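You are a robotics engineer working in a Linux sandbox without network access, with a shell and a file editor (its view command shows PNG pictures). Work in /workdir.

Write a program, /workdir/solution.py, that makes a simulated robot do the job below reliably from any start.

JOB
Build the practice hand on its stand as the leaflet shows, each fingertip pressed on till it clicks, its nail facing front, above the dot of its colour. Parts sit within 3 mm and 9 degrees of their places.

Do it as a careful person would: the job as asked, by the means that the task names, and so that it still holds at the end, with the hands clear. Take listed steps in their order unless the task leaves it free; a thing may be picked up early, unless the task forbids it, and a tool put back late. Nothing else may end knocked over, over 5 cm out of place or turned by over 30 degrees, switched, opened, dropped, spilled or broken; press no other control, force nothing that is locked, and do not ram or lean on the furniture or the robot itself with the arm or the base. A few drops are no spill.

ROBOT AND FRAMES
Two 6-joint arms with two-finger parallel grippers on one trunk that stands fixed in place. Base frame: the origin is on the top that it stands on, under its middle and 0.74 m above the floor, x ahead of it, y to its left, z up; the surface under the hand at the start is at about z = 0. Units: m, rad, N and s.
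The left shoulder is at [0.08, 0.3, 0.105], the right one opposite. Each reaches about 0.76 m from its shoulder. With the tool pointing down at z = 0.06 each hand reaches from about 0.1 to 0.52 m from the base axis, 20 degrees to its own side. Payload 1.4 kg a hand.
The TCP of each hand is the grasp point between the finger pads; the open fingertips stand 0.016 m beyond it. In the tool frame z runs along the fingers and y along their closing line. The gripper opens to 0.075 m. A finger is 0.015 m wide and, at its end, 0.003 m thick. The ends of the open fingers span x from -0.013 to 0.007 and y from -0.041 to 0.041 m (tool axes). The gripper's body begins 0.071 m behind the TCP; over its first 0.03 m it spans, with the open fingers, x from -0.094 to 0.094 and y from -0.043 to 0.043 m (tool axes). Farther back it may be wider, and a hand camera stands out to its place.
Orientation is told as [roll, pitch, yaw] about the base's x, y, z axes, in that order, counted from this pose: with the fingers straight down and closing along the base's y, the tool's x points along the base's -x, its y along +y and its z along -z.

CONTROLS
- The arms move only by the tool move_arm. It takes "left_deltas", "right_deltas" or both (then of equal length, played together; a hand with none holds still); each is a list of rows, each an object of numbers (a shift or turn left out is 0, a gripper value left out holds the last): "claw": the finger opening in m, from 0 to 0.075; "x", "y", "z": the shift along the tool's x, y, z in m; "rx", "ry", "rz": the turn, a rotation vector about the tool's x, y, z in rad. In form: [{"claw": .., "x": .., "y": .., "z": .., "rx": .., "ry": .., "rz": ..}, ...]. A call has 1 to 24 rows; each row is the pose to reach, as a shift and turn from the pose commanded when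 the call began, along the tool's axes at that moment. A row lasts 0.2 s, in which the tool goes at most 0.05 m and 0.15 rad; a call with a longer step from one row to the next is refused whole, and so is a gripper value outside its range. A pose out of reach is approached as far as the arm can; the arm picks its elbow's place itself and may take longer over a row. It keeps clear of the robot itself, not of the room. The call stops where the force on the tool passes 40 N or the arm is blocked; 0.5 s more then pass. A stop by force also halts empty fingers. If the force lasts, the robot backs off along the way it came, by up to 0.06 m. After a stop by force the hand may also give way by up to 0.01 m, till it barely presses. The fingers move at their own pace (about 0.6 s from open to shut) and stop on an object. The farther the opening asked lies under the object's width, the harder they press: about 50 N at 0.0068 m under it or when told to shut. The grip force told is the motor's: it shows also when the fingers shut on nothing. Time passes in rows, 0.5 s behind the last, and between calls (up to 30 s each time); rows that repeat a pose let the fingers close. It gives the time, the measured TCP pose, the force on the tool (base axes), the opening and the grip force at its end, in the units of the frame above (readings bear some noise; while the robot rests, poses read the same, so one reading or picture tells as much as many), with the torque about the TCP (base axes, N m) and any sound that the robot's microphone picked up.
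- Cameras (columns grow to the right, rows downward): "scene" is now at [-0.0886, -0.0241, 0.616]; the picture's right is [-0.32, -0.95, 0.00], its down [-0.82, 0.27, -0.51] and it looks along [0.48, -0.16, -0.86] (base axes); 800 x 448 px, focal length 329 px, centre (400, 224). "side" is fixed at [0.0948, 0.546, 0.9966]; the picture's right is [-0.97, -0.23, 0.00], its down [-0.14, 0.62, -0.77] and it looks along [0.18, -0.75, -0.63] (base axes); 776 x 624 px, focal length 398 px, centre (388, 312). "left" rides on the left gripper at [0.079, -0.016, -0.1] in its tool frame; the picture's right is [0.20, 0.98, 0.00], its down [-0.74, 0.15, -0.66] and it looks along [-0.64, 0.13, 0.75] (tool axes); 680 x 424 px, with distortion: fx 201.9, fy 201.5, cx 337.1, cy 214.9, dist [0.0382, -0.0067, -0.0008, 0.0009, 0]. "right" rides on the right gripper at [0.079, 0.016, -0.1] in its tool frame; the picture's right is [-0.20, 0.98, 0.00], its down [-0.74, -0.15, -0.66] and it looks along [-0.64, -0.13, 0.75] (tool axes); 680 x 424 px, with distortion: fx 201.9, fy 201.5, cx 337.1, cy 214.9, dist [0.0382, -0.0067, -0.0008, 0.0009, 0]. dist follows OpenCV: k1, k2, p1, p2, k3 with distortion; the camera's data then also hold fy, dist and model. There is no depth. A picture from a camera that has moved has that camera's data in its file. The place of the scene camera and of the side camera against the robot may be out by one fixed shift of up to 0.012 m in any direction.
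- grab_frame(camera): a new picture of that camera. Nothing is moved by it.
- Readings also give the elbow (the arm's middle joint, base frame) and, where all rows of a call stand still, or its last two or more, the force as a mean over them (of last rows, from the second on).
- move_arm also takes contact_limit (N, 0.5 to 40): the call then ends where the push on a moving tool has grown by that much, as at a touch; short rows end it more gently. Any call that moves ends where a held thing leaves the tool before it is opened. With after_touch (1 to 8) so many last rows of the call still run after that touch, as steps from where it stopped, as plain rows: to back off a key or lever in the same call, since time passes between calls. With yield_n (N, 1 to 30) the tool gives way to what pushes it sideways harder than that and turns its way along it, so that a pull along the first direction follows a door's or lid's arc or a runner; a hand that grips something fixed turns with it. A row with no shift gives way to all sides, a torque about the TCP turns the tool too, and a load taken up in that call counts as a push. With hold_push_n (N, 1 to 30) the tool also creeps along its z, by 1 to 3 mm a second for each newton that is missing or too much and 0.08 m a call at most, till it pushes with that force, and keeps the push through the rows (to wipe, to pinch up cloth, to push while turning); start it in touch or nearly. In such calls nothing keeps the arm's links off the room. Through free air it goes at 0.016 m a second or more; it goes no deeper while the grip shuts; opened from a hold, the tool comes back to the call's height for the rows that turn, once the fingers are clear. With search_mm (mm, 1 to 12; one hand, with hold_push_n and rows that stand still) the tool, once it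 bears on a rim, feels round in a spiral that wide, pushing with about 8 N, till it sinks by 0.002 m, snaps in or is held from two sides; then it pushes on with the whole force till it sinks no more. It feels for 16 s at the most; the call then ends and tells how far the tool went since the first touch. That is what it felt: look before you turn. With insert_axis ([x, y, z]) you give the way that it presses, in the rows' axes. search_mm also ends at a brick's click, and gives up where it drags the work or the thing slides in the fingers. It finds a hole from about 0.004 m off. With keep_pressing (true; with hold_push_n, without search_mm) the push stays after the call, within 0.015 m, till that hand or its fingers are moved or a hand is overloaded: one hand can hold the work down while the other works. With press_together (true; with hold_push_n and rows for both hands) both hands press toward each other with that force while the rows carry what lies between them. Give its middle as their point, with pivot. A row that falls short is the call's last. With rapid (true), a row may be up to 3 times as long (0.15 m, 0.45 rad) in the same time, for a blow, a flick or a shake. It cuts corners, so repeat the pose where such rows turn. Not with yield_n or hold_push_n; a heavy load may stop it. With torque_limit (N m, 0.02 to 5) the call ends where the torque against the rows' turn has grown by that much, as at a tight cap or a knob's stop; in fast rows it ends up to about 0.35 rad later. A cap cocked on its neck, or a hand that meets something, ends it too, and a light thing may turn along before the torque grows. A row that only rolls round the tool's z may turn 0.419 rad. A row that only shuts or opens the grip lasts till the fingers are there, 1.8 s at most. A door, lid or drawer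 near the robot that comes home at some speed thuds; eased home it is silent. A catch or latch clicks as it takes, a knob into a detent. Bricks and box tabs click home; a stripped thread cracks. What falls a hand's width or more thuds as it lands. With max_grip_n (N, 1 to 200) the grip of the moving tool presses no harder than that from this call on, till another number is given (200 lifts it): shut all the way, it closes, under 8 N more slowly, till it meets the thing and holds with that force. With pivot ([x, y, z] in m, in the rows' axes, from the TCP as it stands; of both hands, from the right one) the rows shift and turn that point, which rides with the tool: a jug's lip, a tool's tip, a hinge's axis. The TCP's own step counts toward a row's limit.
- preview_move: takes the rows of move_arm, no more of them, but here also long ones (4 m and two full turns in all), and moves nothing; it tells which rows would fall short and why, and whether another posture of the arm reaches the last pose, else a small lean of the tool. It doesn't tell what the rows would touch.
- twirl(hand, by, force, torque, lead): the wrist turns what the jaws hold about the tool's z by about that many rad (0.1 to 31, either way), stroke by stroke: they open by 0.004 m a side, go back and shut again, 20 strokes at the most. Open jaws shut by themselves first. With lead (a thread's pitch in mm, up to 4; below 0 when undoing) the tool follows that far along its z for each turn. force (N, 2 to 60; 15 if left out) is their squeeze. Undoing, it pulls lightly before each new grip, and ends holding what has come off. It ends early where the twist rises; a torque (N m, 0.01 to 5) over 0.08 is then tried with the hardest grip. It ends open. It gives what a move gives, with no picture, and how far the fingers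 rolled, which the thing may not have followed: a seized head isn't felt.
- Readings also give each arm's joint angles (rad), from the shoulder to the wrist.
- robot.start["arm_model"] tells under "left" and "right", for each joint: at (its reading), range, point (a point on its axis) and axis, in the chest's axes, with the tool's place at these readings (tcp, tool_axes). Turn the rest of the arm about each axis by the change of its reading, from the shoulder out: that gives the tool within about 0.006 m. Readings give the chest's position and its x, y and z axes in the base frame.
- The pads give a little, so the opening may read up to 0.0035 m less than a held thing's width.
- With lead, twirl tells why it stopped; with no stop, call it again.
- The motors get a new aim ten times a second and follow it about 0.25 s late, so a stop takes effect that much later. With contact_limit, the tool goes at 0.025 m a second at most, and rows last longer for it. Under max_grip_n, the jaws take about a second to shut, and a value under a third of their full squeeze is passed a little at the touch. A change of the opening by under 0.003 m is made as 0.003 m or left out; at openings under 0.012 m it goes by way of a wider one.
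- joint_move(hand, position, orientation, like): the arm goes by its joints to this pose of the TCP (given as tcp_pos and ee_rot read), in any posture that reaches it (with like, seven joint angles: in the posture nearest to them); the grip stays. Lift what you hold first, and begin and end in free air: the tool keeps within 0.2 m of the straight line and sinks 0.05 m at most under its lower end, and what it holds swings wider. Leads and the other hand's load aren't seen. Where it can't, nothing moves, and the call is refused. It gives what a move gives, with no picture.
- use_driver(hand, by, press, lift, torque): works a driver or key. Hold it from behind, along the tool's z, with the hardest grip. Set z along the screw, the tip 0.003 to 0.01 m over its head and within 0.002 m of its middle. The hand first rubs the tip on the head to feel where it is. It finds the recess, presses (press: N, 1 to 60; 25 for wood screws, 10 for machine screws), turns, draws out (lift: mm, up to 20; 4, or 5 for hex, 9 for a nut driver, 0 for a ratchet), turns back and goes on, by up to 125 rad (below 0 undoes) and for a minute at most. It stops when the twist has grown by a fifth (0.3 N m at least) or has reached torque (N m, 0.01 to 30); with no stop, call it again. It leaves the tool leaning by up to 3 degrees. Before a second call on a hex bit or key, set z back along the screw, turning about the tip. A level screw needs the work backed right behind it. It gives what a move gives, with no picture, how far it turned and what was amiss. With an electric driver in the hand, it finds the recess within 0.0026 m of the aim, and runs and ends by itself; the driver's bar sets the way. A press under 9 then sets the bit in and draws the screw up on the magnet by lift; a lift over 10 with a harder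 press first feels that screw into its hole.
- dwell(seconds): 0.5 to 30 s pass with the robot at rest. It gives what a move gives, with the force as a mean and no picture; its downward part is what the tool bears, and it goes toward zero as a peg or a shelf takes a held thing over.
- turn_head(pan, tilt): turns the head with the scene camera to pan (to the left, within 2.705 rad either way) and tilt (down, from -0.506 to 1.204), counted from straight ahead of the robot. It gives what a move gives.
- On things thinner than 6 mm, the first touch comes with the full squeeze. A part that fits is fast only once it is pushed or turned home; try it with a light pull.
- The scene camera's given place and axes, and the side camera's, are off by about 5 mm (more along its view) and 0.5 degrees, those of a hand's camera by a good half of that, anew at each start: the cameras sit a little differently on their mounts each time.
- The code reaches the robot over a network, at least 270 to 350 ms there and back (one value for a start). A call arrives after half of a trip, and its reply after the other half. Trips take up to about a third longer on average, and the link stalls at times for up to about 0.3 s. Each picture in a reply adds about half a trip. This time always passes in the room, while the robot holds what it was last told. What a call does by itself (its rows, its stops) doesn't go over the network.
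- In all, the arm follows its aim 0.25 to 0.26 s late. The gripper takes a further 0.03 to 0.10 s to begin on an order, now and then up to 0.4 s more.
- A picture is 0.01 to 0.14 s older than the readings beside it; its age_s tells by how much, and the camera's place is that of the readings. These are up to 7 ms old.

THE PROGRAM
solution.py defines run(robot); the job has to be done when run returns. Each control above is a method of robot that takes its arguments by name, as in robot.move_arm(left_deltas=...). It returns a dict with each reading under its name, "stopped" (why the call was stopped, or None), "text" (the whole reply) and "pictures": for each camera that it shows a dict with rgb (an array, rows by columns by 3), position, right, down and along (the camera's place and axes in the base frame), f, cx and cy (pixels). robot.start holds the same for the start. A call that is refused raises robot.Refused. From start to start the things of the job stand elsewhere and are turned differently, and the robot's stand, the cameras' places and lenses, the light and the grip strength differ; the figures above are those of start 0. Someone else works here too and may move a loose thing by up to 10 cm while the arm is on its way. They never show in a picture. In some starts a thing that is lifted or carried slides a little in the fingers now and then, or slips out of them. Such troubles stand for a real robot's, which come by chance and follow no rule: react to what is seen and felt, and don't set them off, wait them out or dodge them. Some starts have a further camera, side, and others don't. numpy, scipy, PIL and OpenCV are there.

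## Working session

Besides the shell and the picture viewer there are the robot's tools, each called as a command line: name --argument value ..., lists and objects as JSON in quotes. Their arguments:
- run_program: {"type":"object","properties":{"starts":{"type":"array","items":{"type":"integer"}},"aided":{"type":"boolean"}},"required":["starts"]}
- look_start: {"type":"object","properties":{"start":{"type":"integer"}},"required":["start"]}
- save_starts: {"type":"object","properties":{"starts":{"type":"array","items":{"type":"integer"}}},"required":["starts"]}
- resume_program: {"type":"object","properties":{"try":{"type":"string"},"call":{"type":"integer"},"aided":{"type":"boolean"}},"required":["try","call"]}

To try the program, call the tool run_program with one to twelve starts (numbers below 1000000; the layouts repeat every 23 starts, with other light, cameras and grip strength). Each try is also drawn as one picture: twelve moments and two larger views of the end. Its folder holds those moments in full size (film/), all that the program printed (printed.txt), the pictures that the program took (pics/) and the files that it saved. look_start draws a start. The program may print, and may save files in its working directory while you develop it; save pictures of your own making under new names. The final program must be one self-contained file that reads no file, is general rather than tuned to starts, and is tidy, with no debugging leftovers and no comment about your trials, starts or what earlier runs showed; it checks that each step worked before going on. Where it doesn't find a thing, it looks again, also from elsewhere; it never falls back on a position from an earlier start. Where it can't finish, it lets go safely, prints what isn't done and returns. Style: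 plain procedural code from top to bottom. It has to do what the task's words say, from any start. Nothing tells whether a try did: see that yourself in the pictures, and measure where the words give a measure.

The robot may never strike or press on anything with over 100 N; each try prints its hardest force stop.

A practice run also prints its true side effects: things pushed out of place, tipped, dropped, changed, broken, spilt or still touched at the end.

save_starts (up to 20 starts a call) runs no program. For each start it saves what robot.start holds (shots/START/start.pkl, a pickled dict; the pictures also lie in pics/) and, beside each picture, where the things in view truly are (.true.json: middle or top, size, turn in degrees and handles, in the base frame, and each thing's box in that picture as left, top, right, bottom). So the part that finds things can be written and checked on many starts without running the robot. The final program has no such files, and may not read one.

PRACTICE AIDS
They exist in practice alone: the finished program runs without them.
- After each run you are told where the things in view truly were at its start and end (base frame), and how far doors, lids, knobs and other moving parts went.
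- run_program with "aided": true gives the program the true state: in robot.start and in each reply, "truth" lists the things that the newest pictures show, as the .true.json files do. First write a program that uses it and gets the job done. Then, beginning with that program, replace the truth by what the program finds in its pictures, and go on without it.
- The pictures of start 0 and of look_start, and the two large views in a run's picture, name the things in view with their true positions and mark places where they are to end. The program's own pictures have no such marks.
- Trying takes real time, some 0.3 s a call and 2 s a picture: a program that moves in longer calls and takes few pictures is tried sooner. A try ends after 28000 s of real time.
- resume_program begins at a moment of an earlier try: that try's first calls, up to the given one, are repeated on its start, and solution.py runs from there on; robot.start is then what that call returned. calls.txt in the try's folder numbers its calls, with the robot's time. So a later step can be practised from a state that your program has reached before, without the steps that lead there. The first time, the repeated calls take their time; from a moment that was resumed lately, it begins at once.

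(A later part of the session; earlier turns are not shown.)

```bash
cd /workdir && cat src/i_regrip.py src/m_run.py && cat t71.py
```

```text
# ---------------------------------------------------------------- choosing grips

BACK_OFF = 0.022
SLACK, LEEWAY = 0.003, 0.0014
CORNER_BALLS = np.array([(5, 0, 16, 0), (-94, 0, -49, 0), (88, 0, -113, 24),
                         (-44, 50, -79, 12), (-44, -50, -79, 12)]) * MM
END_ON = -40  # at this tilt of the tool its camera looks along a held part, and cannot tell how that leans


def peg_length(name):
    return abs(peg_of(name)[2]) * MM


def half_width(name, z, around):
    """Half the width of a part at height z (mm), along a line turned from front-to-back."""
    rows = SHAPES[name]['lofts'][0 if z >= 0 else -1] / MM
    a, b, r = (np.interp(z, rows[:, 0], rows[:, k]) for k in (1, 2, 3))
    return (a - r) * abs(np.sin(around * DEG)) + (b - r) * abs(np.cos(around * DEG)) + r


def grip_spots(name):
    """Where a part can be held: height (mm), turn of the closing line from front-to-back (degrees), depth in the jaws
    (mm), cost."""
    if name == 'wrist':
        spots = [(32, 1, 0), (32, 8, 0), (32, 12, 2), (22, 1, 0), (22, 8, 0), (12, 12, 3)]
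        return [(z, around, depth, cost + 0.5 * (around > 0) + 0.5 * (around % 90 > 0))
                for z, depth, cost in spots for around in (0, 60, 75, 90, 105, 120)]
    if name == 'palm':
        by_faces = [(z, 0, depth, cost) for z, cost in ((73, 0.3), (68, 0), (52, 0.1), (36, 0.4)) for depth in (1, 8)]
        by_tenon = [(-12.5, around, depth, 0) for around in (0, 90) for depth in (4, 8)]
        return by_faces + by_tenon + [(0, around, depth, 6) for around in (80, 85, 90, 95, 100) for depth in (9, 13)]
    if name in FINGERS:
        length = FINGERS[name][0]
        spots = [(length - 7, 9, 0.3), (length - 13, 6, 0.1), (0.6 * length, 2, 0), (0.6 * length, 11, 0.4)]
    else:
        spots = [(11, 7, 0), (13, 10, 0.2), (11, 12.5, 0.6)]
    return [(z, around, depth, cost) for z, depth, cost in spots for around in range(-75, 91, 15)]


def skew_of(tools):
    """How far the jaws close askew on a part's oval, which may turn it: from 0 to 1."""
    return 2 * abs(tools[..., 0, 1] * tools[..., 1, 1])


def grips_on(name):
    """Tool poses in a part's axes that hold it, with the width between the jaws, a cost, and whether it bears a push
    from below."""
    tilts = np.r_[-130:-60:10, -60:70:5, 70:130:10, 130:141:5]
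    leans = np.array([spin(EY, -tilt * DEG) @ pose(POINTING_DOWN) for tilt in tilts])
    tools, widths, costs, firm, part = [], [], [], [], [obstacle(SHAPES[name], np.eye(4))]
    for z, around, depth, cost in grip_spots(name):
        width = round(4 * half_width(name, z, around)) / 2 * MM
        # The palm widens above its heel, which only the jaws' front edges can take.
        in_tool = shift((0.5 + 0.2 * depth if z else -5.5) * MM, 0, -depth * MM)
        for half_turn in (0, 180):
            each = shift(0, 0, z * MM) @ spin(EZ, (around + half_turn) * DEG) @ leans @ in_tool
            opened, shut = (clearance(part, balls_at(each, gripper_balls('left', width + more)), 0.01)
                            for more in (0.008, -0.004))
            fits = (opened > 0.0015) & (shut < 0)
            tools.append(each[fits])
            widths.append(np.full(fits.sum(), width))
            firm.append(np.full(fits.sum(), z != 0))
            costs.append(cost + 0.6 * skew_of(each[fits]) + ((tilts[fits] - 10) / 60) ** 2
                         + 2.5 * np.exp(-((tilts[fits] - END_ON) / 20) ** 2))
    return dict(tool=np.concatenate(tools), width=np.concatenate(widths),
                cost=np.concatenate(costs), firm=np.concatenate(firm))


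def grip_costs(job, hand, name, grips, place, obstacles=None):
    """What it costs to take or leave a part at a place with each grip; without obstacles, a quick guess."""
    tools, foot = where(job, place['on']) @ place['seat'] @ grips['tool'], foot_of(job, hand)
    rows = np.flatnonzero((tools[:, 2, :3] @ CORNER_BALLS[:, :3].T + tools[:, 2, 3:] > CORNER_BALLS[:, 3]).all(1))
    held, opening = grips['tool'][rows], LEEWAY if place['final'] else SLACK
    stages = [(tools[rows], opening), (tools[rows] @ shift(0, 0, -BACK_OFF), opening),
              (shift(0, 0, peg_length(name) + 0.012) @ tools[rows], -0.001)]
    angles = np.array([backward(foot, T) for T, _ in stages])
    frames = link_frames(foot, angles[0])
    pressed = place.get('pressed', False)
    effort = torques(frames, frames[-1][:, :3, 3], -25 * EZ * pressed)
    ease = ease_at(job, hand, np.vstack([angles, [angles[0] + effort / STIFFNESS]])).min(0)
    room = np.where(ease > 0.05, 0.012, -1.0)
    if obstacles is not None:
        for q, opening in zip([*angles, angles[:2].mean(0)], [opening, opening, -0.001, opening]):
            for width in np.unique(grips['width']):
                some = np.flatnonzero((room > 0.0006) & (grips['width'][rows] == width))
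                room[some] = np.minimum(room[some],
                                        room_for(job, hand, q[some], width + 2 * opening, NO_LOAD, obstacles, 0.012))
    costs = np.full(len(tools), np.inf, np.float32)
    cost = 0.002 / np.maximum(room, 0.0006) + 0.04 / np.maximum(ease, 0.05) + 0.6 * (obstacles is None)
    stretch = np.maximum(1.05 - angles[..., 2].min(0), 0)
    cost += (0.3 * norm(effort[:, 3:]) + 15 * stretch ** 2
             + pressed * (5 * skew_of(held) + 8 * ramp(held[:, 2, 2], -0.5, 0)))
    cost += 9 * ~grips['firm'][rows] * (place['seat'][2, 2] > 0.9)
    if place['socket']:
        mouth = (inverse(MOUNT[hand]) @ np.linalg.inv(held) @ [0, 0, -peg_length(name) - 0.025, 1]).T
        cost += 25 * stretch ** 2 + 2.5 * np.maximum(1.2 - angles[0, :, 2], 0)
        cost += 15 * ramp(-mouth[1] / mouth[2], 0.85, 1.1)
        cost += 7 * (name == 'wrist') * abs(held[:, 0, 1]) + np.where(grips['firm'][rows], 0, np.inf)
    if place['on'] in FINGERS:  # jaws that close on the nail's edge turn the tip
        cost += 12 * (abs(held[:, 0, 1]) > 0.4) * (skew_of(held) > 0.4)
    costs[rows] = np.where(room > 0.0006, cost, np.inf)
    return costs


# ---------------------------------------------------------------- planning the way of a part

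ROBOT_POSTS = [post(*T[:2, 3], 0, 0.1, 0.1) for T in (np.eye(4), *FOOT.values())]


def ground_at(job, place):
    """The height of what a loose part would rest on there."""
    tops = [PLATES[name] * MM for name in known(job) if name in ('stand', *HOLDERS)
            and distance(SHAPES[name]['lofts'][:1],
                         carry(inverse(where(job, name)), place[None]) * [1, 1, 0] - 0.005 * EZ) < 0]
    if job['placed'] == {'wrist'} and 'wrist' in known(job):
        top = (where(job, 'wrist') @ SEATS['palm'][1])[:3, 3]
        tops += [top[2]] * int(norm(place - top) < 0.075 and place[2] > top[2] - 0.015)
    return max(tops, default=0.0)


def height_of(job, name, T):
    """How far a part at pose T is above what it would rest on."""
    points = carry(T, SHAPES[name]['hull'])
    lowest = points[points[:, 2].argmin()]
    return lowest[2] - ground_at(job, lowest)


def is_upright(name, T):
    return T[2, 2] > np.cos((3 if name == 'wrist' else 14) * DEG)


def free_spots(job, name, base, span):
    """Random spots, on the holders or between what stands on the table, that are level within one radius and free
    within another."""
    random, plates = job['random'], [where(job, plate) for plate in ('stand', *HOLDERS)]
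    spots = [carry(T, random.uniform(-1, 1, (15, 3)) * [0.1 - base, 0.12 - base, 0]) for T in plates[1:]]
    spots += [random.dirichlet([0.4] * 6, 40) @ [T[:3, 3] for T in (*plates, where(job, 'leaflet'), *FOOT.values())]]
    stores = np.array([(where(job, on) @ T)[:3, 3] for on, T in STORES.values()])
    things = surroundings(job, 'left', [name, *HOLDERS]) + ROBOT_POSTS
    for spot in np.vstack(spots):
        grounds = {ground_at(job, spot + base * turn(EZ * angle)[0]) for angle in np.arange(8) * np.pi / 4}
        spot = np.r_[spot[:2], max(grounds)]
        room = min(norm(stores - spot).min() - base - 0.008, clearance(things, np.r_[spot, span][None, None])[0])
        if len(grounds) == 1 and room > 0.005 and sample(job['clutter'], spot[None, :2] / CELL + 50)[0] < 0.002:
            yield spot


def resting_places(job, name, rested):
    """Some places where a part can be left to be taken anew: in its socket on the holder, standing, or lying on the
    side that it lay on. The palm can also lie across the top of the wrist, which is high enough for a jaw to get under
    it."""
    places = [dict(on=STORES[name][0], seat=STORES[name][1] @ spin(EZ, half), socket=True, cost=3)
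              for half in (0, np.pi) if name not in TIPS]
    for yaw, face in product((np.arange(12) + job['random'].random()) * 30 * DEG, (-1, 1) * (name == 'palm')):
        seat = SEATS[name][1] @ spin(EZ, yaw) @ spin(EX, face * 92 * DEG) @ shift(-4 * MM, face * 15.7 * MM, -38 * MM)
        places.append(dict(on='wrist', seat=seat, socket=False, cost=3))
    attitudes = [(np.eye(3), 2 if name in TIPS else 2.5 if name == 'wrist' else 6)]
    attitudes += [(turn(EX * np.copysign(91 * DEG, rested[2, 1])), 2.5)] * int(rested[2, 2] < 0.8)
    for R, cost in attitudes:
        outline = SHAPES[name]['hull'] @ R.T
        low = outline[outline[:, 2] < outline[:, 2].min() + 0.015]
        middle = np.r_[low[:, :2].min(0) / 2 + low[:, :2].max(0) / 2, low[:, 2].min()]
        for spot in free_spots(job, name, *(norm((points - middle)[:, :2]).max() + 0.008 for points in (low, outline))):
            seats = [shift(*spot) @ spin(EZ, yaw) @ pose(R, -middle)
                     for yaw in (np.arange(6) + job['random'].random()) * 60 * DEG]
            places += [dict(on=None, seat=seat, socket=False, cost=cost + 0.5 * (spot[2] == 0)) for seat in seats]
    return [dict(place, final=False) for place in places]


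def cheapest_chain(costs, grip_cost, place_cost, goals):
    """The cheapest way from the first place to a goal in at most three moves, as (cost, [(from, grip, to), ...])."""
    best, chains = np.float32([0] + [np.inf] * (len(costs) - 1)), [[]] * len(costs)
    for _ in range(3):
        taking = best[:, None] + costs
        source = taking.argmin(0)
        leaving = taking.min(0) + grip_cost + costs + place_cost[:, None]
        grip = leaving.argmin(1)
        better = leaving.min(1) < best
        chains = [chains[source[grip[k]]] + [(source[grip[k]], grip[k], k)] if better[k] else chains[k]
                  for k in range(len(costs))]
        best = np.minimum(best, leaving.min(1))
    goal = min(goals, key=lambda k: best[k])
    return best[goal], chains[goal]


def plan_moves(job, name):
    """The moves (hand, grip, place) that bring a part to its seat; empty if there are none. A tip may be left on its
    stud, to be pressed on with another grip."""
    grips, (on, seat) = grips_on(name), SEATS[name]
    count = len(grips['cost'])
    for T in [T for part, T in job['tried'] if part == name]:
        grips['cost'] += 1.0 * (np.einsum('nij,ij->n', grips['tool'][:, :3, :3], T[:3, :3]) > 1 + 2 * np.cos(12 * DEG))
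    places = [dict(on=None, seat=where(job, name), socket=False, final=False, cost=0)]
    places += [dict(on=on, seat=T, socket=True, final=True, pressed=name in TIPS, cost=0) for T in alike(name, seat)]
    goals, obstacles = range(1, len(places)), [surroundings(job, hand, [name]) for hand in HANDS]
    if name in TIPS and name not in job['placed']:
        places.append(dict(places[1], pressed=False, cost=2.5))
    costs, checked = np.zeros((0, 2 * count), np.float32), set()
    for limit in [np.inf] if name in job['placed'] else [5.5, 10, 11, 13, 17, np.inf, np.inf, np.inf]:
        costs = np.vstack([costs] + [np.concatenate([grip_costs(job, hand, name, grips, place) for hand in HANDS])
                                     for place in places[len(costs):]])
        while True:
            cost, chain = cheapest_chain(costs, np.float32(np.tile(grips['cost'], 2)),
                                         np.float32([place['cost'] for place in places]), goals)
            doubtful = {(k, grip // count) for a, grip, b in chain for k in (a, b)} - checked
            if not doubtful:
                break
            for k, side in doubtful:
                costs[k, side * count:][:count] = grip_costs(job, HANDS[side], name, grips, places[k], obstacles[side])
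            checked |= doubtful
        if cost < limit:
            return [(HANDS[grip // count], {key: value[grip % count] for key, value in grips.items()}, places[b])
                    for _, grip, b in chain]
        places += resting_places(job, name, places[0]['seat'])
    return []


# ---------------------------------------------------------------- the job

STEPS = (['wrist'], ['palm'], ['thumb', 'little finger', 'ring finger', 'index finger', 'long finger'],
         ['red tip', 'blue tip', 'teal tip', 'pink tip', 'yellow tip'])


def hand_shots(job):
    """Pictures of the hand on its stand, from its front and its back."""
    stand = where(job, 'stand')
    return close_shots(job, carry(stand, 0.14 * EZ),
                       lambda _: [unit(EZ + side * stand[:3, 1]) for side in (-1, 1)], 0.21)


def overview(job):
    """Pictures of the whole table, from a little elsewhere each time."""
    aside, shots = np.eye(6)[0] * 0.15 * np.sin(2.4 * job['surveys']), []
    job['surveys'] += 1
    for hand in HANDS:
        for q in SURVEYS[hand]:
            swing_to(job, hand, q + aside)
            shots.append(take_shot(job, hand))
        swing_to(job, hand, PARKED[hand])
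    return shots


def survey(job):
    """Look over the table, keep what is still where it was, and find everything else."""
    shots = overview(job)
    if job['tried'] and job['tried'][-1][0] not in job['placed']:
        forget(job, job['tried'][-1][0])
    for name in known(job):
        loosen(job, name, doubt(2, 1, 0, 0) if name in PLATES else doubt(0.5, 1))
    if known(job):
        check_things(job, shots, known(job))
    lost = [name for name in PLATES if name not in known(job)]
    if lost:
        find_plates(job, shots, lost)
    if set(lost) & set(HOLDERS):
        square_holders(job, shots)
        tell_holders(job, shots)
    doubtful, job['room'] = [name for name in SEATS if name in missing(job) or name in job['placed']], []
    for name in missing(job):
        put(job, name, *expected_place(job, name))
    map_clutter(job, shots)
    if doubtful:
        check_things(job, shots + (hand_shots(job) if job['placed'] else []), doubtful)
    strike_off_lost(job)
    find_loose(job, shots)
    find_on_fingers(job)
    job['room'] *= bool(missing(job))
    map_clutter(job, shots)


def find_on_fingers(job):
    """A tip that lies nowhere may have come along on its finger."""
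    tips = [name for name in missing(job) if name in TIPS and SEATS[name][0] in job['done']]
    job['placed'].update(tips)
    for name in tips:
        put(job, name, *expected_place(job, name))
    if tips:
        check_things(job, hand_shots(job), tips)
        strike_off_lost(job)


def strike_off_lost(job):
    for record in (job['placed'], job['done']):
        record.intersection_update(known(job))


def move_part(job, hand, name, grip, place):
    """Take a part and put it at a place; a tip that already sits on its stud is only pressed on."""
    job['tried'].append((name, grip['tool']))
    grasp(job, hand, name, grip)
    if name not in job['placed']:
        lift(job, hand, name)
        bring(job, hand, name, place)
    if place['final']:
        job['arms'][hand]['haven'] = place
        job['placed'].add(name)
        if place['pressed']:
            press(job, hand, name)
        if place['pressed'] or name not in TIPS:
            job['done'].add(name)
    let_go(job, hand, name, place)


def build(job):
    """Do what is left of the leaflet's steps; a part that cannot be taken yet gets a second turn after the others of
    its step."""
    for step in STEPS:
        for name in step + step:
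            for _ in range(5):
                moves = plan_moves(job, name) if name in known(job) and name not in job['done'] else []
                if not moves:
                    break
                move_part(job, moves[0][0], name, *moves[0][1:])
        left = [name for name in step if name not in job['done']]
        for name in [name for name in left if is_loose(job, name)][:1]:
            shove(job, name)
        require(not left, 'the ' + ', '.join(left) + ' cannot be found or taken yet')


def clear_hands(job):
    """Empty both hands and park them."""
    for hand in HANDS:
        if job['arms'][hand]['holds']:
            put_back(job, hand)
        if job['surveys']:
            park(job, hand)
        else:
            take_aim(job, hand)
            rise(job, hand)
            swing_to(job, hand, PARKED[hand])


def start_afresh_if_stuck(job):
    """After several rounds without headway, the holders and the parts not yet placed are looked for anew."""
    job['rounds'].append(len(job['done']))
    if job['rounds'].count(len(job['done'])) % 4 == 0:
        for name in {*HOLDERS, *SEATS} - job['placed']:
            forget(job, name)


def work(job):
    """Take up the job from how things stand, and check the finished hand."""
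    clear_hands(job)
    start_afresh_if_stuck(job)
    survey(job)
    if missing(job):
        clear_hands(job)
        survey(job)
    build(job)
    check_things(job, hand_shots(job), list(SEATS))
    strike_off_lost(job)
    require(job['done'].issuperset(SEATS), 'a part is no longer in its place')
    clear_hands(job)


def run(robot):
    job = new_job(robot)
    if any(attempt(work, job) for _ in range(14)):
        print('The practice hand is built.')
    else:
        attempt(clear_hands, job)
        print('Not done: ' + (', '.join(name for name in SEATS if name not in job['done']) or 'parking the arms') + '.')
"plans for dropped parts: t71.py N names RUN..."
exec(open('dv.py').read())
def cp_for(run,name):
    for f in sorted(glob.glob(f'runs/{run}/cp_*.pkl'),key=lambda f:int(f.split('_')[-1][:-4])):
        job,more=pickle.load(open(f,'rb'))
        if 'move' in more and more['move'][1]==name: return job
def pl(P): return 'NONE' if not P else ' > '.join('%s t%.0f p%.0f %s'%(h[0],np.degrees(np.arctan2(-g['tool'][2,0],-g['tool'][2,2])),np.degrees(np.arctan2(-g['tool'][0,1],g['tool'][1,1])),'S' if p['final'] else 'sock' if p['socket'] else 'up' if p['seat'][2,2]>.9 else 'lie') for h,g,p in P)
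def dropped(job0,name,rnd):
    a,b=(where(job0,STORES[name][0])@STORES[name][1])[:3,3],where(job0,'stand')[:3,3]
    while True:
        job=deepcopy(job0); p=a+(b-a)*rnd.random()+rnd.normal(0,.05,3)*[1,1,0]; roll=rnd.choice([0,0,0,.5,1.57,-.5])
        S=shift(*p[:2],.05)@spin(EZ,rnd.uniform(0,6.3))@spin(EX,91*DEG)@spin(EZ,roll)@shift(*-SHAPES[name]['centre'])
        S=moved(S,-height_of(job,name,S)*EZ)
        if clearance(surroundings(job,'left',[name])+ROBOT_POSTS,np.c_[carry(S,SHAPES[name]['bulk'])+.003*EZ,np.zeros(len(SHAPES[name]['bulk']))][None])[0]<0.002: continue
        put(job,name,None,S,doubt(1,1)); return job,S,roll
if __name__=='__main__' and len(sys.argv)>3:
  for run in sys.argv[3:]:
    for name in sys.argv[2].split(','):
        job0=cp_for(run,name); rnd=np.random.default_rng(1); print('##',run,name)
        for k in range(int(sys.argv[1])):
            job,S,roll=dropped(job0,name,rnd); t=time.time(); P=plan_moves(job,name)
            print('  ',S[:3,3],'roll %.0f'%(roll/DEG),pl(P),'%.0fs'%(time.time()-t),flush=True)
```

```bash
cd /workdir && cat src/k_hands.py src/i_plan.py src/l_shove.py
```

```text
# ---------------------------------------------------------------- taking a part

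def in_jaws(job, hand, name, spread):
    """Let a held part have moved in the jaws, by millimetres and milliradians in the tool's axes."""
    stir(job, name, where(job, hand), np.array(spread) * MM)


def make_sure(job, hand, name):
    """Look, and make sure that a thing is where it is taken to be, or at least near by; parts may have come to lean in
    their sockets."""
    view, root, stacked = look(job, hand), name, []
    while job['things'][root]['on'] is not None:
        root, stacked = job['things'][root]['on'], [root] * (job['things'][root]['on'] not in FINGERS) + stacked
    spread = doubt(5, 3, 0.05, 0.1) if root in PLATES else doubt(3, 12, 0.5, 0.2)
    if support(view, root) < 0.45 and search_near(job, view, root, shift(*where(job, root)[:3, 3]), spread):
        view = look(job, hand)
    spread = doubt(1.5, 4, tilt=6)
    for part in stacked:
        if support(view, part) < 0.25 and search_near(job, view, part, where(job, part), spread, 40, 0.45):
            view = look(job, hand)
    require(min(support(view, root), support(view, name) + 0.1) > 0.25, f'the {name} is not where it was')


def check_hold(job, hand, name):
    """Look, and make sure that a part is still in the jaws; find it anew if it has slid in them."""
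    view, arm = look(job, hand), job['arms'][hand]
    require(arm['gap'] > 0.008, f'the {name} has left the jaws')
    near = np.array([4, 0.1, 4, 8, 70, 8]) * MM
    far = np.maximum(near, [0.3 * SHAPES[name]['radius'], 0, 0.3 * SHAPES[name]['radius'], 0, 0.35, 0])
    searches = ((max(0.35, 0.87 * arm['support']), near, 14),
                (0.7 * arm['support'], far, 50, 0.42), (0.55 * arm['support'], far, 100, 0.42))
    for _ in range(5):
        if not any(support(view, name) < poor and search_near(job, view, name, where(job, hand), *search)
                   for poor, *search in searches):
            break
        view = look(job, hand)
    arm['support'] = max(support(view, name), 0.85 * arm['support'])


def opening_for(job, hand, name, tool, width, least):
    """The opening with which the jaws best come to a part, or leave it: as wide as what stands around allows."""
    q = backward(foot_of(job, hand), np.array([tool @ shift(0, 0, -back) for back in np.linspace(0, BACK_OFF, 4)]))
    slacks, obstacles = np.linspace(least, 0.004 + width / 4, 5), surroundings(job, hand, [name])
    rooms = np.array([room_for(job, hand, q, width + 2 * slack, NO_LOAD, obstacles).min() for slack in slacks])
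    return min(width + 2 * slacks[rooms >= np.minimum(slacks, rooms[0] - 0.0003)].max(), 0.075)


def grasp(job, hand, name, grip):
    """Close the jaws on a part."""
    def tool(back):
        return where(job, name) @ grip['tool'] @ shift(0, 0, -back)

    arm, claw = job['arms'][hand], opening_for(job, hand, name, tool(0), grip['width'], SLACK)
    if is_loose(job, name):
        loosen(job, name, doubt(1, 3, 0, 0) if is_upright(name, where(job, name)) else doubt(1, 3))
    come_near(job, hand, lambda: tool(BACK_OFF), claw, lambda: make_sure(job, hand, name), claw)
    make_sure(job, hand, name)
    trim(job, hand, np.eye(4), tool(BACK_OFF), np.array([1.5, 0.7, 3, 25, 25, 25]) * MM, 2)
    follow(job, hand, straight(job, hand, tool(0)))
    look(job, hand)
    trim(job, hand, np.eye(4), tool(0), np.array([0.9, 0.6, 1.2, 15, 20, 20]) * MM, 3)
    send(job, hand, [arm['aim']], claw=0, max_grip_n=7)
    send(job, hand, [arm['aim']] * 2, claw=0, max_grip_n=200)
    if abs(arm['gap'] - grip['width']) > 0.005:
        back_away(job, hand, claw)
        require(False, f'the jaws did not close on the {name}')
    thing, loose = job['things'][name], is_loose(job, name)
    arm.update(holds=name, clicks=job['clicks'], grip=grip,
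               haven=dict(on=thing['on'], seat=thing['pose' if loose else 'seat'],
                          socket=not loose, final=False, cost=3.5 * loose))
    hand_over(job, name, hand)
    in_jaws(job, hand, name, (0.4, 1.0, 0.4, 25, 15, 25))
    loosen(job, name, doubt(0, 8 * skew_of(grip['tool']) * (name in TIPS), 0))
    arm['support'] = support(look(job, hand), name)


def lift(job, hand, name):
    height = peg_length(name) + 0.006 + 2 * slop_at(joints_of(job, hand))
    follow(job, hand, straight(job, hand, moved(where(job, hand), height * EZ), 0.003))
    in_jaws(job, hand, name, (0.3, 0.3, 0.3, 10, 15, 10))
    check_hold(job, hand, name)


def back_away(job, hand, claw):
    """Open the jaws and draw back."""
    arm = job['arms'][hand]
    relax(job, hand)
    send(job, hand, [arm['aim']] * 2, claw=claw)
    follow(job, hand, straight(job, hand, where(job, hand) @ shift(0, 0, -BACK_OFF), 0.005))


# ---------------------------------------------------------------- putting a part in its place

def carry_over(job, hand, name, on, seat, depth):
    """Bring the held part to a little above the mouth of a place."""
    gap = job['arms'][hand]['gap']

    def tool(above):
        return shift(0, 0, above) @ where(job, on) @ seat @ inverse(job['things'][name]['pose'])

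    def check():
        in_jaws(job, hand, name, (0.2, 0.1, 0.2, 4, 6, 4))
        if on is not None:
            make_sure(job, hand, on)
        check_hold(job, hand, name)
        room = room_for(job, hand, backward(foot_of(job, hand), tool(0)[None]), gap, NO_LOAD, surroundings(job, hand))
        require(room > -0.0015, f'there is no room for the gripper as it now holds the {name}')

    height = depth + 0.004 + 2.5 * slop_at(backward(foot_of(job, hand), tool(0)))
    require(np.isfinite(height), f'the place is out of reach as the gripper now holds the {name}')
    come_near(job, hand, lambda: tool(height), gap, check)


def lead_of(name, seat):
    """The point with which a part comes down on a seat, with level axes, in the part's axes."""
    up = seat[2, :3]
    return pose(seat[:3, :3].T, (SHAPES[name]['hull'] @ up).min() * up)


def misfit(job, name, on, seat):
    """How far a part's leading end is from where it ends up, in the axes of what it goes on."""
    return offset(where(job, on) @ seat @ lead_of(name, seat), where(job, name) @ lead_of(name, seat))


def land(job, hand, name, on, seat, depth, play, aside=np.zeros(3)):
    """Hover over a place and lower the part to its mouth by the shoulder alone, which leaves the other joints still.
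    Gives the height at which it stops; if that is above the mouth, it has slid down in the jaws."""
    lead, slop = lead_of(name, seat), slop_at(joints_of(job, hand))
    for height in 0.0015 + slop * np.array([2.5, 1.8]):
        look(job, hand)
        goal = shift(*aside) @ where(job, on) @ seat @ lead @ shift(0, 0, depth + height)
        sinking = joint_slopes(foot_of(job, hand), joints_of(job, hand), goal) @ SHOULDER
        lever, allowed = -sinking[2], np.array([play, play, 0.0005 + slop, 0.012, 0.012, 0.02])
        drift = sinking / lever * [1, 1, 0, 1, 1, 1]
        trim(job, hand, job['things'][name]['pose'] @ lead,
             nudged(goal, -(height + 0.001) * drift), allowed, drift=drift)
    now = misfit(job, name, on, seat)
    require(norm(now[3:5]) < 4 * DEG and job['arms'][hand]['gap'] > 0.008,
            f'the {name} is not held level over its place')
    for _ in range(2):
        q, turn_by = joints_of(job, hand), (now[2] - depth) / lever + max(0.004 / lever, 3 * lever / STIFFNESS[1])
        follow(job, hand, np.linspace(q, q + SHOULDER * turn_by, int(abs(turn_by) * lever / 0.003) + 2)[1:],
               in_free_air=False)
        now = misfit(job, name, on, seat)
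        if now[2] < depth + 0.001:
            return now[2]
    slid = max(now[2] - depth - 0.001, 0)
    job['things'][name]['pose'] = inverse(where(job, hand)) @ moved(where(job, name), -slid * EZ)
    stir(job, name, where(job, hand), np.r_[slid, 0, slid, 0, 0, 0] / 3)
    return now[2]


def set_down(job, hand, name, on, seat):
    """Stand or lay the held part on the table or a holder's top."""
    seat = moved(seat, -height_of(job, name, where(job, on) @ seat) * EZ)
    carry_over(job, hand, name, on, seat, 0)
    require(land(job, hand, name, on, seat, 0, 0.002) < 0.006, f'the {name} does not come down')


def slant_for(name):
    """A plumb push on a tip beside the wrist would tip the hand over: the share of it to add towards the wrist."""
    return -0.26 * (name == 'red tip')


def push(job, hand, name, on, seat, steps):
    """Push a held part down as it is now turned: each step is a height, a downward force, two sideways forces and a
    twist."""
    lead, slant = lead_of(name, seat), slant_for(name) * (on in FINGERS)
    end = where(job, on) @ seat @ lead @ spin(EZ, misfit(job, name, on, seat)[5])
    bear(job, hand, job['things'][name]['pose'] @ lead,
         [(end @ shift(0, 0, height), np.array([x + slant * down, y, -down, 0, 0, twist]))
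          for height, down, x, y, twist in steps])
    return misfit(job, name, on, seat)


def slide_home(job, hand, name, on, seat):
    """Ease a part from the mouth of its socket down towards its seat, wiggling where it catches; tells whether it is
    in. A tip goes only part of the way, and must then bear a light push."""
    now = misfit(job, name, on, seat)
    enough, astray, wiggles = (0.0063, 0.008, [1.5, 2.5]) if on in FINGERS else (0.0012, 0.004, [1.5, 2.5, 3.5, 5])
    while now[2] > enough and norm(now[:2]) < 0.004:
        before, low = now[2], max(now[2] - 0.005, -0.002)
        now = push(job, hand, name, on, seat, [((before + low) / 2, 1, 0, 0, 0)] + [(low, 2, 0, 0, 0)] * 2)
        if now[2] > max(enough, before - 0.0012):
            if not wiggles:
                break
            force, low = wiggles.pop(0), now[2] - 0.003
            rounds = np.repeat([0, 180, 90, 270, 45, 225, 135, 315], 2) * DEG
            wiggle = [(low, 3, force * np.cos(t), force * np.sin(t), 0.1 * force * np.sin(2 * t + 1)) for t in rounds]
            now = push(job, hand, name, on, seat, wiggle + [(low, 3, 0, 0, 0)] * 2)
    is_in = now[2] < max(enough + 0.001, peg_length(name) / 2) and norm(now[:2]) < astray
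    if is_in and on in FINGERS:
        return push(job, hand, name, on, seat, [(now[2] - 0.002, 5, 0, 0, 0)] * 3)[2] > -0.003
    return is_in


def insert(job, hand, name, on, seat):
    """Put the held part into its socket, or a tip over its stud; where it misses, try beside that and turned."""
    depth, tries = peg_length(name), np.mgrid[-3:4, -1:2, -3:4].reshape(3, -1).T
    tries = tries[norm(tries * [1, 2.1, 1.05 if name in FINGERS else 2.3]).argsort()]
    notch, entered = min(6.5 * DEG, 0.8 / peg_of(name)[0]), depth - (0.0008 if on in FINGERS else 0.0015)
    for k, (ahead, across, twist) in enumerate([tries[0], *tries[:15]]):
        if k % 4 == 0:
            carry_over(job, hand, name, on, seat, depth)
        turned, closing = seat @ spin(EZ, twist * notch), where(job, hand)[:3, 1] * [1, 1, 0]
        aside = 0.0014 * ahead * np.cross(EZ, closing) + 0.0011 * across * closing
        height = land(job, hand, name, on, turned, depth, 0.00035, aside)
        if height < entered and slide_home(job, hand, name, on, turned):
            return
        relax(job, hand)
        shake(job, on)
        in_jaws(job, hand, name, (0.3, 0.1, 0.3, 5, 15, 5))
        above = shift(0, 0, depth + 0.003 + 2.5 * slop_at(joints_of(job, hand)))
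        follow(job, hand, straight(job, hand, above @ where(job, on) @ turned @ inverse(job['things'][name]['pose'])))
    require(False, f'the {name} does not go in')


def bring(job, hand, name, place):
    (insert if place['socket'] else set_down)(job, hand, name, place['on'], place['seat'])


def press(job, hand, name):
    """Press a tip on till it clicks, and push back sideways as the hand begins to lean."""
    (on, seat), clicks = SEATS[name], job['arms'][hand]['clicks']
    now, side = misfit(job, name, on, seat), np.zeros(2)
    for force in np.arange(6.5, 33, 1.5):
        if job['clicks'] == clicks and now[2] > -0.008:
            astray = now[:2] + 0.0005 * slant_for(name) * force * EX[:2]
            side = np.clip(side - 250 * astray, -0.25 * force, 0.25 * force)
            now = push(job, hand, name, on, seat, [(now[2] - 0.002, force, *side, 0)] * 3)
    require(job['clicks'] > clicks, f'the {name} does not click')


def let_go(job, hand, name, place):
    """Leave the held part at its place."""
    arm = job['arms'][hand]
    if place['socket']:
        put(job, name, *(expected_place(job, name) if place['final'] else (place['on'], place['seat'], IN_SOCKET)))
        shake(job, place['on'])
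    else:
        hand_over(job, name, None)
        loosen(job, name, doubt(1.5, 4))
        settle(job, name)
    arm['holds'] = None
    least = LEEWAY if place['final'] else SLACK
    back_away(job, hand, opening_for(job, hand, name, where(job, hand), arm['gap'] + 0.0008, least))
    make_sure(job, hand, name)


def put_aside(job, hand, name):
    """Bring the held part back to where it came from, or else to a free place; gives the place."""
    arm = job['arms'][hand]
    came_from, obstacles = where(job, arm['haven']['on']) @ arm['haven']['seat'], surroundings(job, hand)
    grip = dict(tool=inverse(job['things'][name]['pose'])[None],
                width=np.array([arm['gap']]), firm=np.array([arm['grip']['firm']]))
    places = [arm['haven']] + resting_places(job, name, came_from)
    costs = np.array([place['cost'] + grip_costs(job, hand, name, grip, place, obstacles)[0] for place in places])
    for k in costs.argsort()[:3]:
        if arm['gap'] > 0.008 and np.isfinite(costs[k]) and attempt(bring, job, hand, name, places[k]):
            return places[k]
    if arm['gap'] > 0.008:
        job['things'][name]['pose'] = inverse(arm['grip']['tool'])
        T = shift(0, 0, 0.004 + peg_length(name) * arm['haven']['socket']) @ came_from @ arm['grip']['tool']
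        come_near(job, hand, lambda: T, arm['gap'])
    return dict(arm['haven'], socket=False)


def put_back(job, hand):
    """Get rid of a part that has not got home; a tip that has not clicked stays on its stud."""
    arm = job['arms'][hand]
    name, place = arm['holds'], arm['haven']
    if arm['gap'] > 0.008 and not place['final']:
        attempt(lift, job, hand, name)
        place = put_aside(job, hand, name)
    if arm['gap'] > 0.008:
        attempt(let_go, job, hand, name, place)
    else:
        forget(job, name)
        arm['holds'] = None


# ---------------------------------------------------------------- finding ways

FREE = 0.022
JOINT_REACH = np.array([0.45, 0.45, 0.4, 0.27, 0.2, 0.14])
TUCKED = np.array([-0.6, 1.45, 1.45, 0, 0])


def between(a, b, step=0.012):
    return np.linspace(a, b, int(norm((b - a) * JOINT_REACH) / step) + 2)


def way_out(job, hand, q, gap):
    """The way (joint angles, from q on) that leads best from a tight spot into free air, in up to three legs."""
    foot, load, obstacles = foot_of(job, hand), load_of(job, hand), surroundings(job, hand)
    require(np.isfinite(q).all(), 'a pose is out of reach')
    chain, steps, (out, across, _) = q[None], np.arange(0, 0.125, 0.007), turn(EZ * q[0]).T
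    for _ in range(3):
        T, best, most = forward(foot, chain[-1]), chain[-1:], -np.inf
        back, side = -T[:3, 2], T[:3, 0]
        for pitch, way in product((0, 2.5, -2.5), (back, EZ + back, EZ, EZ - out, EZ + out,
                                                   EZ + back - side, EZ + back + side, side, -side)):
            leg = backward(foot, np.array([pose(turn(across * pitch * d) @ T[:3, :3], T[:3, 3] + d * unit(way))
                                           for d in steps]))
            room = room_for(job, hand, leg, gap, load, obstacles, FREE)
            worst, risk = np.minimum.accumulate(room), np.minimum(0.4 * np.cumsum(np.maximum(0.009 - room, 0)), 0.012)
            gain = np.where(worst >= min(0.5 * room[0], room[0] - 0.001),
                            room + 3 * (worst - room[0]) - risk - 0.04 * steps, -np.inf)
            if gain.max() > most + 0.002:
                best, most = leg[:gain.argmax() + 1], gain.max()
            if most > FREE - 0.006:
                return np.vstack([chain, best[1:]])
        chain = np.vstack([chain, best[1:]])
        if len(best) == 1:
            break
    return chain


def find_way(job, hand, start, goal, gap, wanted):
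    """Corners (joint angles) of a way from start to goal that has the wanted room except near its ends, or None."""
    foot, random = foot_of(job, hand), job['random']
    load, obstacles = load_of(job, hand), surroundings(job, hand)
    misread = misreading(job['arms'][hand])
    ends = np.clip([start, goal], LOWEST + misread + 0.01, HIGHEST + misread - 0.01)
    slack = room_for(job, hand, ends, gap, load, obstacles)
    slack = np.minimum(0.7 * slack, slack - 0.001)

    def is_free(q):
        need = (slack + 160 * wanted ** 2 * norm((q[:, None] - ends) * JOINT_REACH)).min(1)
        return room_for(job, hand, q, gap, load, obstacles) >= np.minimum(need, wanted)

    def grow(tree, target):
        way = min(tree, key=lambda way: norm((way[-1] - target) * JOINT_REACH))
        line = between(way[-1], target)
        free = np.cumprod(is_free(line)).sum()
        tree.append(way + [target if free == len(line) else line[max(free - 3, 0)]])
        return free == len(line)

    trees = [[ends[0]]], [[ends[1]]]
    for k in range(300):
        end, tree = ends[k % 2], trees[k % 2]
        if grow(tree, trees[1 - k % 2][-1][-1]):
            corners, way = trees[0][-1] + trees[1][-1][::-1], [ends[0]]
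            while corners:
                farthest = next(n for n in range(len(corners))[::-1]
                                if n == 0 or is_free(between(way[-1], corners[n])).all())
                way, corners = way + [corners[farthest]], corners[farthest + 1:]
            return way
        raised = backward(foot, moved(forward(foot, end), 0.1 * EZ))
        around = raised if k % 6 < 2 and np.isfinite(raised).all() else np.r_[end[0], TUCKED] if k % 6 < 4 else end
        grow(tree, around + (k > 3) * random.uniform(0.1, 0.6) * random.normal([0, -0.4, -0.4, -0.4, 0, 0]))
    return None


def at_half_pace(path):
    """The joints keep better in step when they go slowly."""
    return (np.repeat(path, 2, 0) + np.vstack([path[:1], np.repeat(path, 2, 0)[:-1]])) / 2


def get_clear(job, hand):
    """Leave a tight spot."""
    chain = way_out(job, hand, joints_of(job, hand), job['arms'][hand]['gap'])
    if len(chain) > 1:
        follow(job, hand, at_half_pace(chain)[2:])


def is_parked(job, hand):
    return abs(joints_of(job, hand) - PARKED[hand]).max() < 0.15


def park(job, hand):
    if not is_parked(job, hand):
        go_to(job, hand, PARKED[hand])


def travel(job, hand, goal, claw=None):
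    park(job, OTHER[hand])
    go_to(job, hand, goal, claw)


def go_to(job, hand, goal, claw=None):
    """Take the arm to the goal (joint angles) through free air."""
    get_clear(job, hand)
    gap = max(job['arms'][hand]['gap'], claw or 0)
    corners = next(filter(None, (find_way(job, hand, joints_of(job, hand), goal, gap, wanted)
                                 for wanted in (0.027, 0.018, 0.012, 0.007))), None)
    require(corners is not None, 'there is no free way')
    follow(job, hand, [q for a, b in zip(corners, corners[1:]) for q in [*between(a, b, 0.045)[1:], b]], claw)


def come_near(job, hand, aim, gap, check=None, claw=None):
    """Travel to the free air nearest to a tool pose, have a look there, and go the rest of the way; aim gives the pose
    as it is now known."""
    for _ in range(3):
        T = aim()
        chain = way_out(job, hand, backward(foot_of(job, hand), T), gap)
        travel(job, hand, chain[-1], claw)
        if check:
            check()
        if norm(offset(T, aim()) * [1, 1, 1, 0.1, 0.1, 0.1]) < 0.015:
            break
    foot = foot_of(job, hand)
    rest = backward(foot, aim() @ inverse(T) @ forward(foot, chain[::-1]))
    within = ease_at(job, hand, rest) > 0
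    require(within[-1], 'a pose is out of reach')
    follow(job, hand, at_half_pace(rest[within]))


# ---------------------------------------------------------------- freeing a part that no grip can take

def shoving_ways(job, name):
    """Level shifts of a loose part that run it into nothing and keep it on the table, those that free it best first."""
    T, random = where(job, name), job['random']
    middle, others = carry(T, SHAPES[name]['centre']), surroundings(job, 'left', [name]) + ROBOT_POSTS
    points = carry(T, SHAPES[name]['hull'][::3])
    ways = np.array([length * turn(EZ * angle)[0] for angle in np.arange(0, 360, 12) * DEG for length in (0.035, 0.07)])
    rooms = np.array([clearance(others, np.insert(points + share * ways[:, None] + 0.003 * EZ, 3, 0, 2))
                      for share in (0, 0.3, 0.6, 1)])
    outside = beyond(job, ('stand', *HOLDERS), np.vstack([middle + ways, middle]))
    fine = (rooms.min(0) > np.minimum(rooms[0], 0) - 0.004) & (outside[:-1] < max(outside[-1], 0))
    reach = np.min([abs(norm(middle + ways - foot[:3, 3]) - 0.33) for foot in FOOT.values()], 0)
    return ways[fine][(1.2 * reach ** 2 - rooms[-1] + random.normal(0, 0.004, len(ways)))[fine].argsort()]


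def shoving_stroke(job, hand, name, way):
    """The first and the last tool pose of a stroke with which the shut jaws shift a part so far; None if there is no
    room for one."""
    T, random, count = where(job, name), job['random'], 1000
    middle, foot = carry(T, SHAPES[name]['centre']), foot_of(job, hand)
    behind = -((carry(T, SHAPES[name]['hull']) - middle) @ unit(way)).min()
    line = middle + np.linspace(-behind - 0.02, norm(way) - 0.6 * behind, 8)[:, None] * unit(way)
    out = line[0] - foot[:3, 3]
    far = ramp(norm(out), 0.45, 0.75)
    leans = random.normal(1.15 * far * unit(np.cross(out, EZ)), 0.5 - 0.3 * far, (count, 3)) * [1, 1, 0]
    tools = np.array([pose(turn(lean) @ turn(EZ * random.uniform(0, 2 * np.pi)) @ POINTING_DOWN) @ shift(0, 0, -0.016)
                      for lean in leans])
    height = max(ground_at(job, place) for place in line) + 0.008
    strokes = np.array([shift(*place[:2], height) @ tools for place in line])
    room = room_for(job, hand, backward(foot, strokes[0]), 0, NO_LOAD, surroundings(job, hand))
    for stage in strokes[1:]:
        some = np.flatnonzero(room > 0.003)
        room[some] = np.minimum(room[some], room_for(job, hand, backward(foot, stage[some]), 0,
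                                                     NO_LOAD, surroundings(job, hand, [name])))
    best = np.where(room > 0.003, 0.005 / np.maximum(room, 0.003) + norm(leans)
                    + 3 * np.maximum(1 - backward(foot, strokes[0])[:, 2], 0), np.inf).argmin()
    return strokes[[0, -1], best] if room[best] > 0.003 else None


def shove(job, name):
    """Push a loose part a little way into the open; it then has to be found anew."""
    strokes = ((hand, way, shoving_stroke(job, hand, name, way)) for way in shoving_ways(job, name) for hand in HANDS)
    hand, way, stroke = next((each for each in strokes if each[2] is not None), [None] * 3)
    require(hand, f'the {name} can neither be taken nor pushed')
    job['tried'].append((name, np.eye(4)))
    come_near(job, hand, lambda: stroke[0], 0, lambda: make_sure(job, hand, name), claw=0)
    trim(job, hand, np.eye(4), stroke[0], np.array([2, 2, 1.5, 40, 40, 40]) * MM, 2)
    follow(job, hand, straight(job, hand, stroke[1], 0.004), in_free_air=False)
    put(job, name, None, moved(where(job, name), way), doubt(5, 10))
    follow(job, hand, straight(job, hand, stroke[0]))
```

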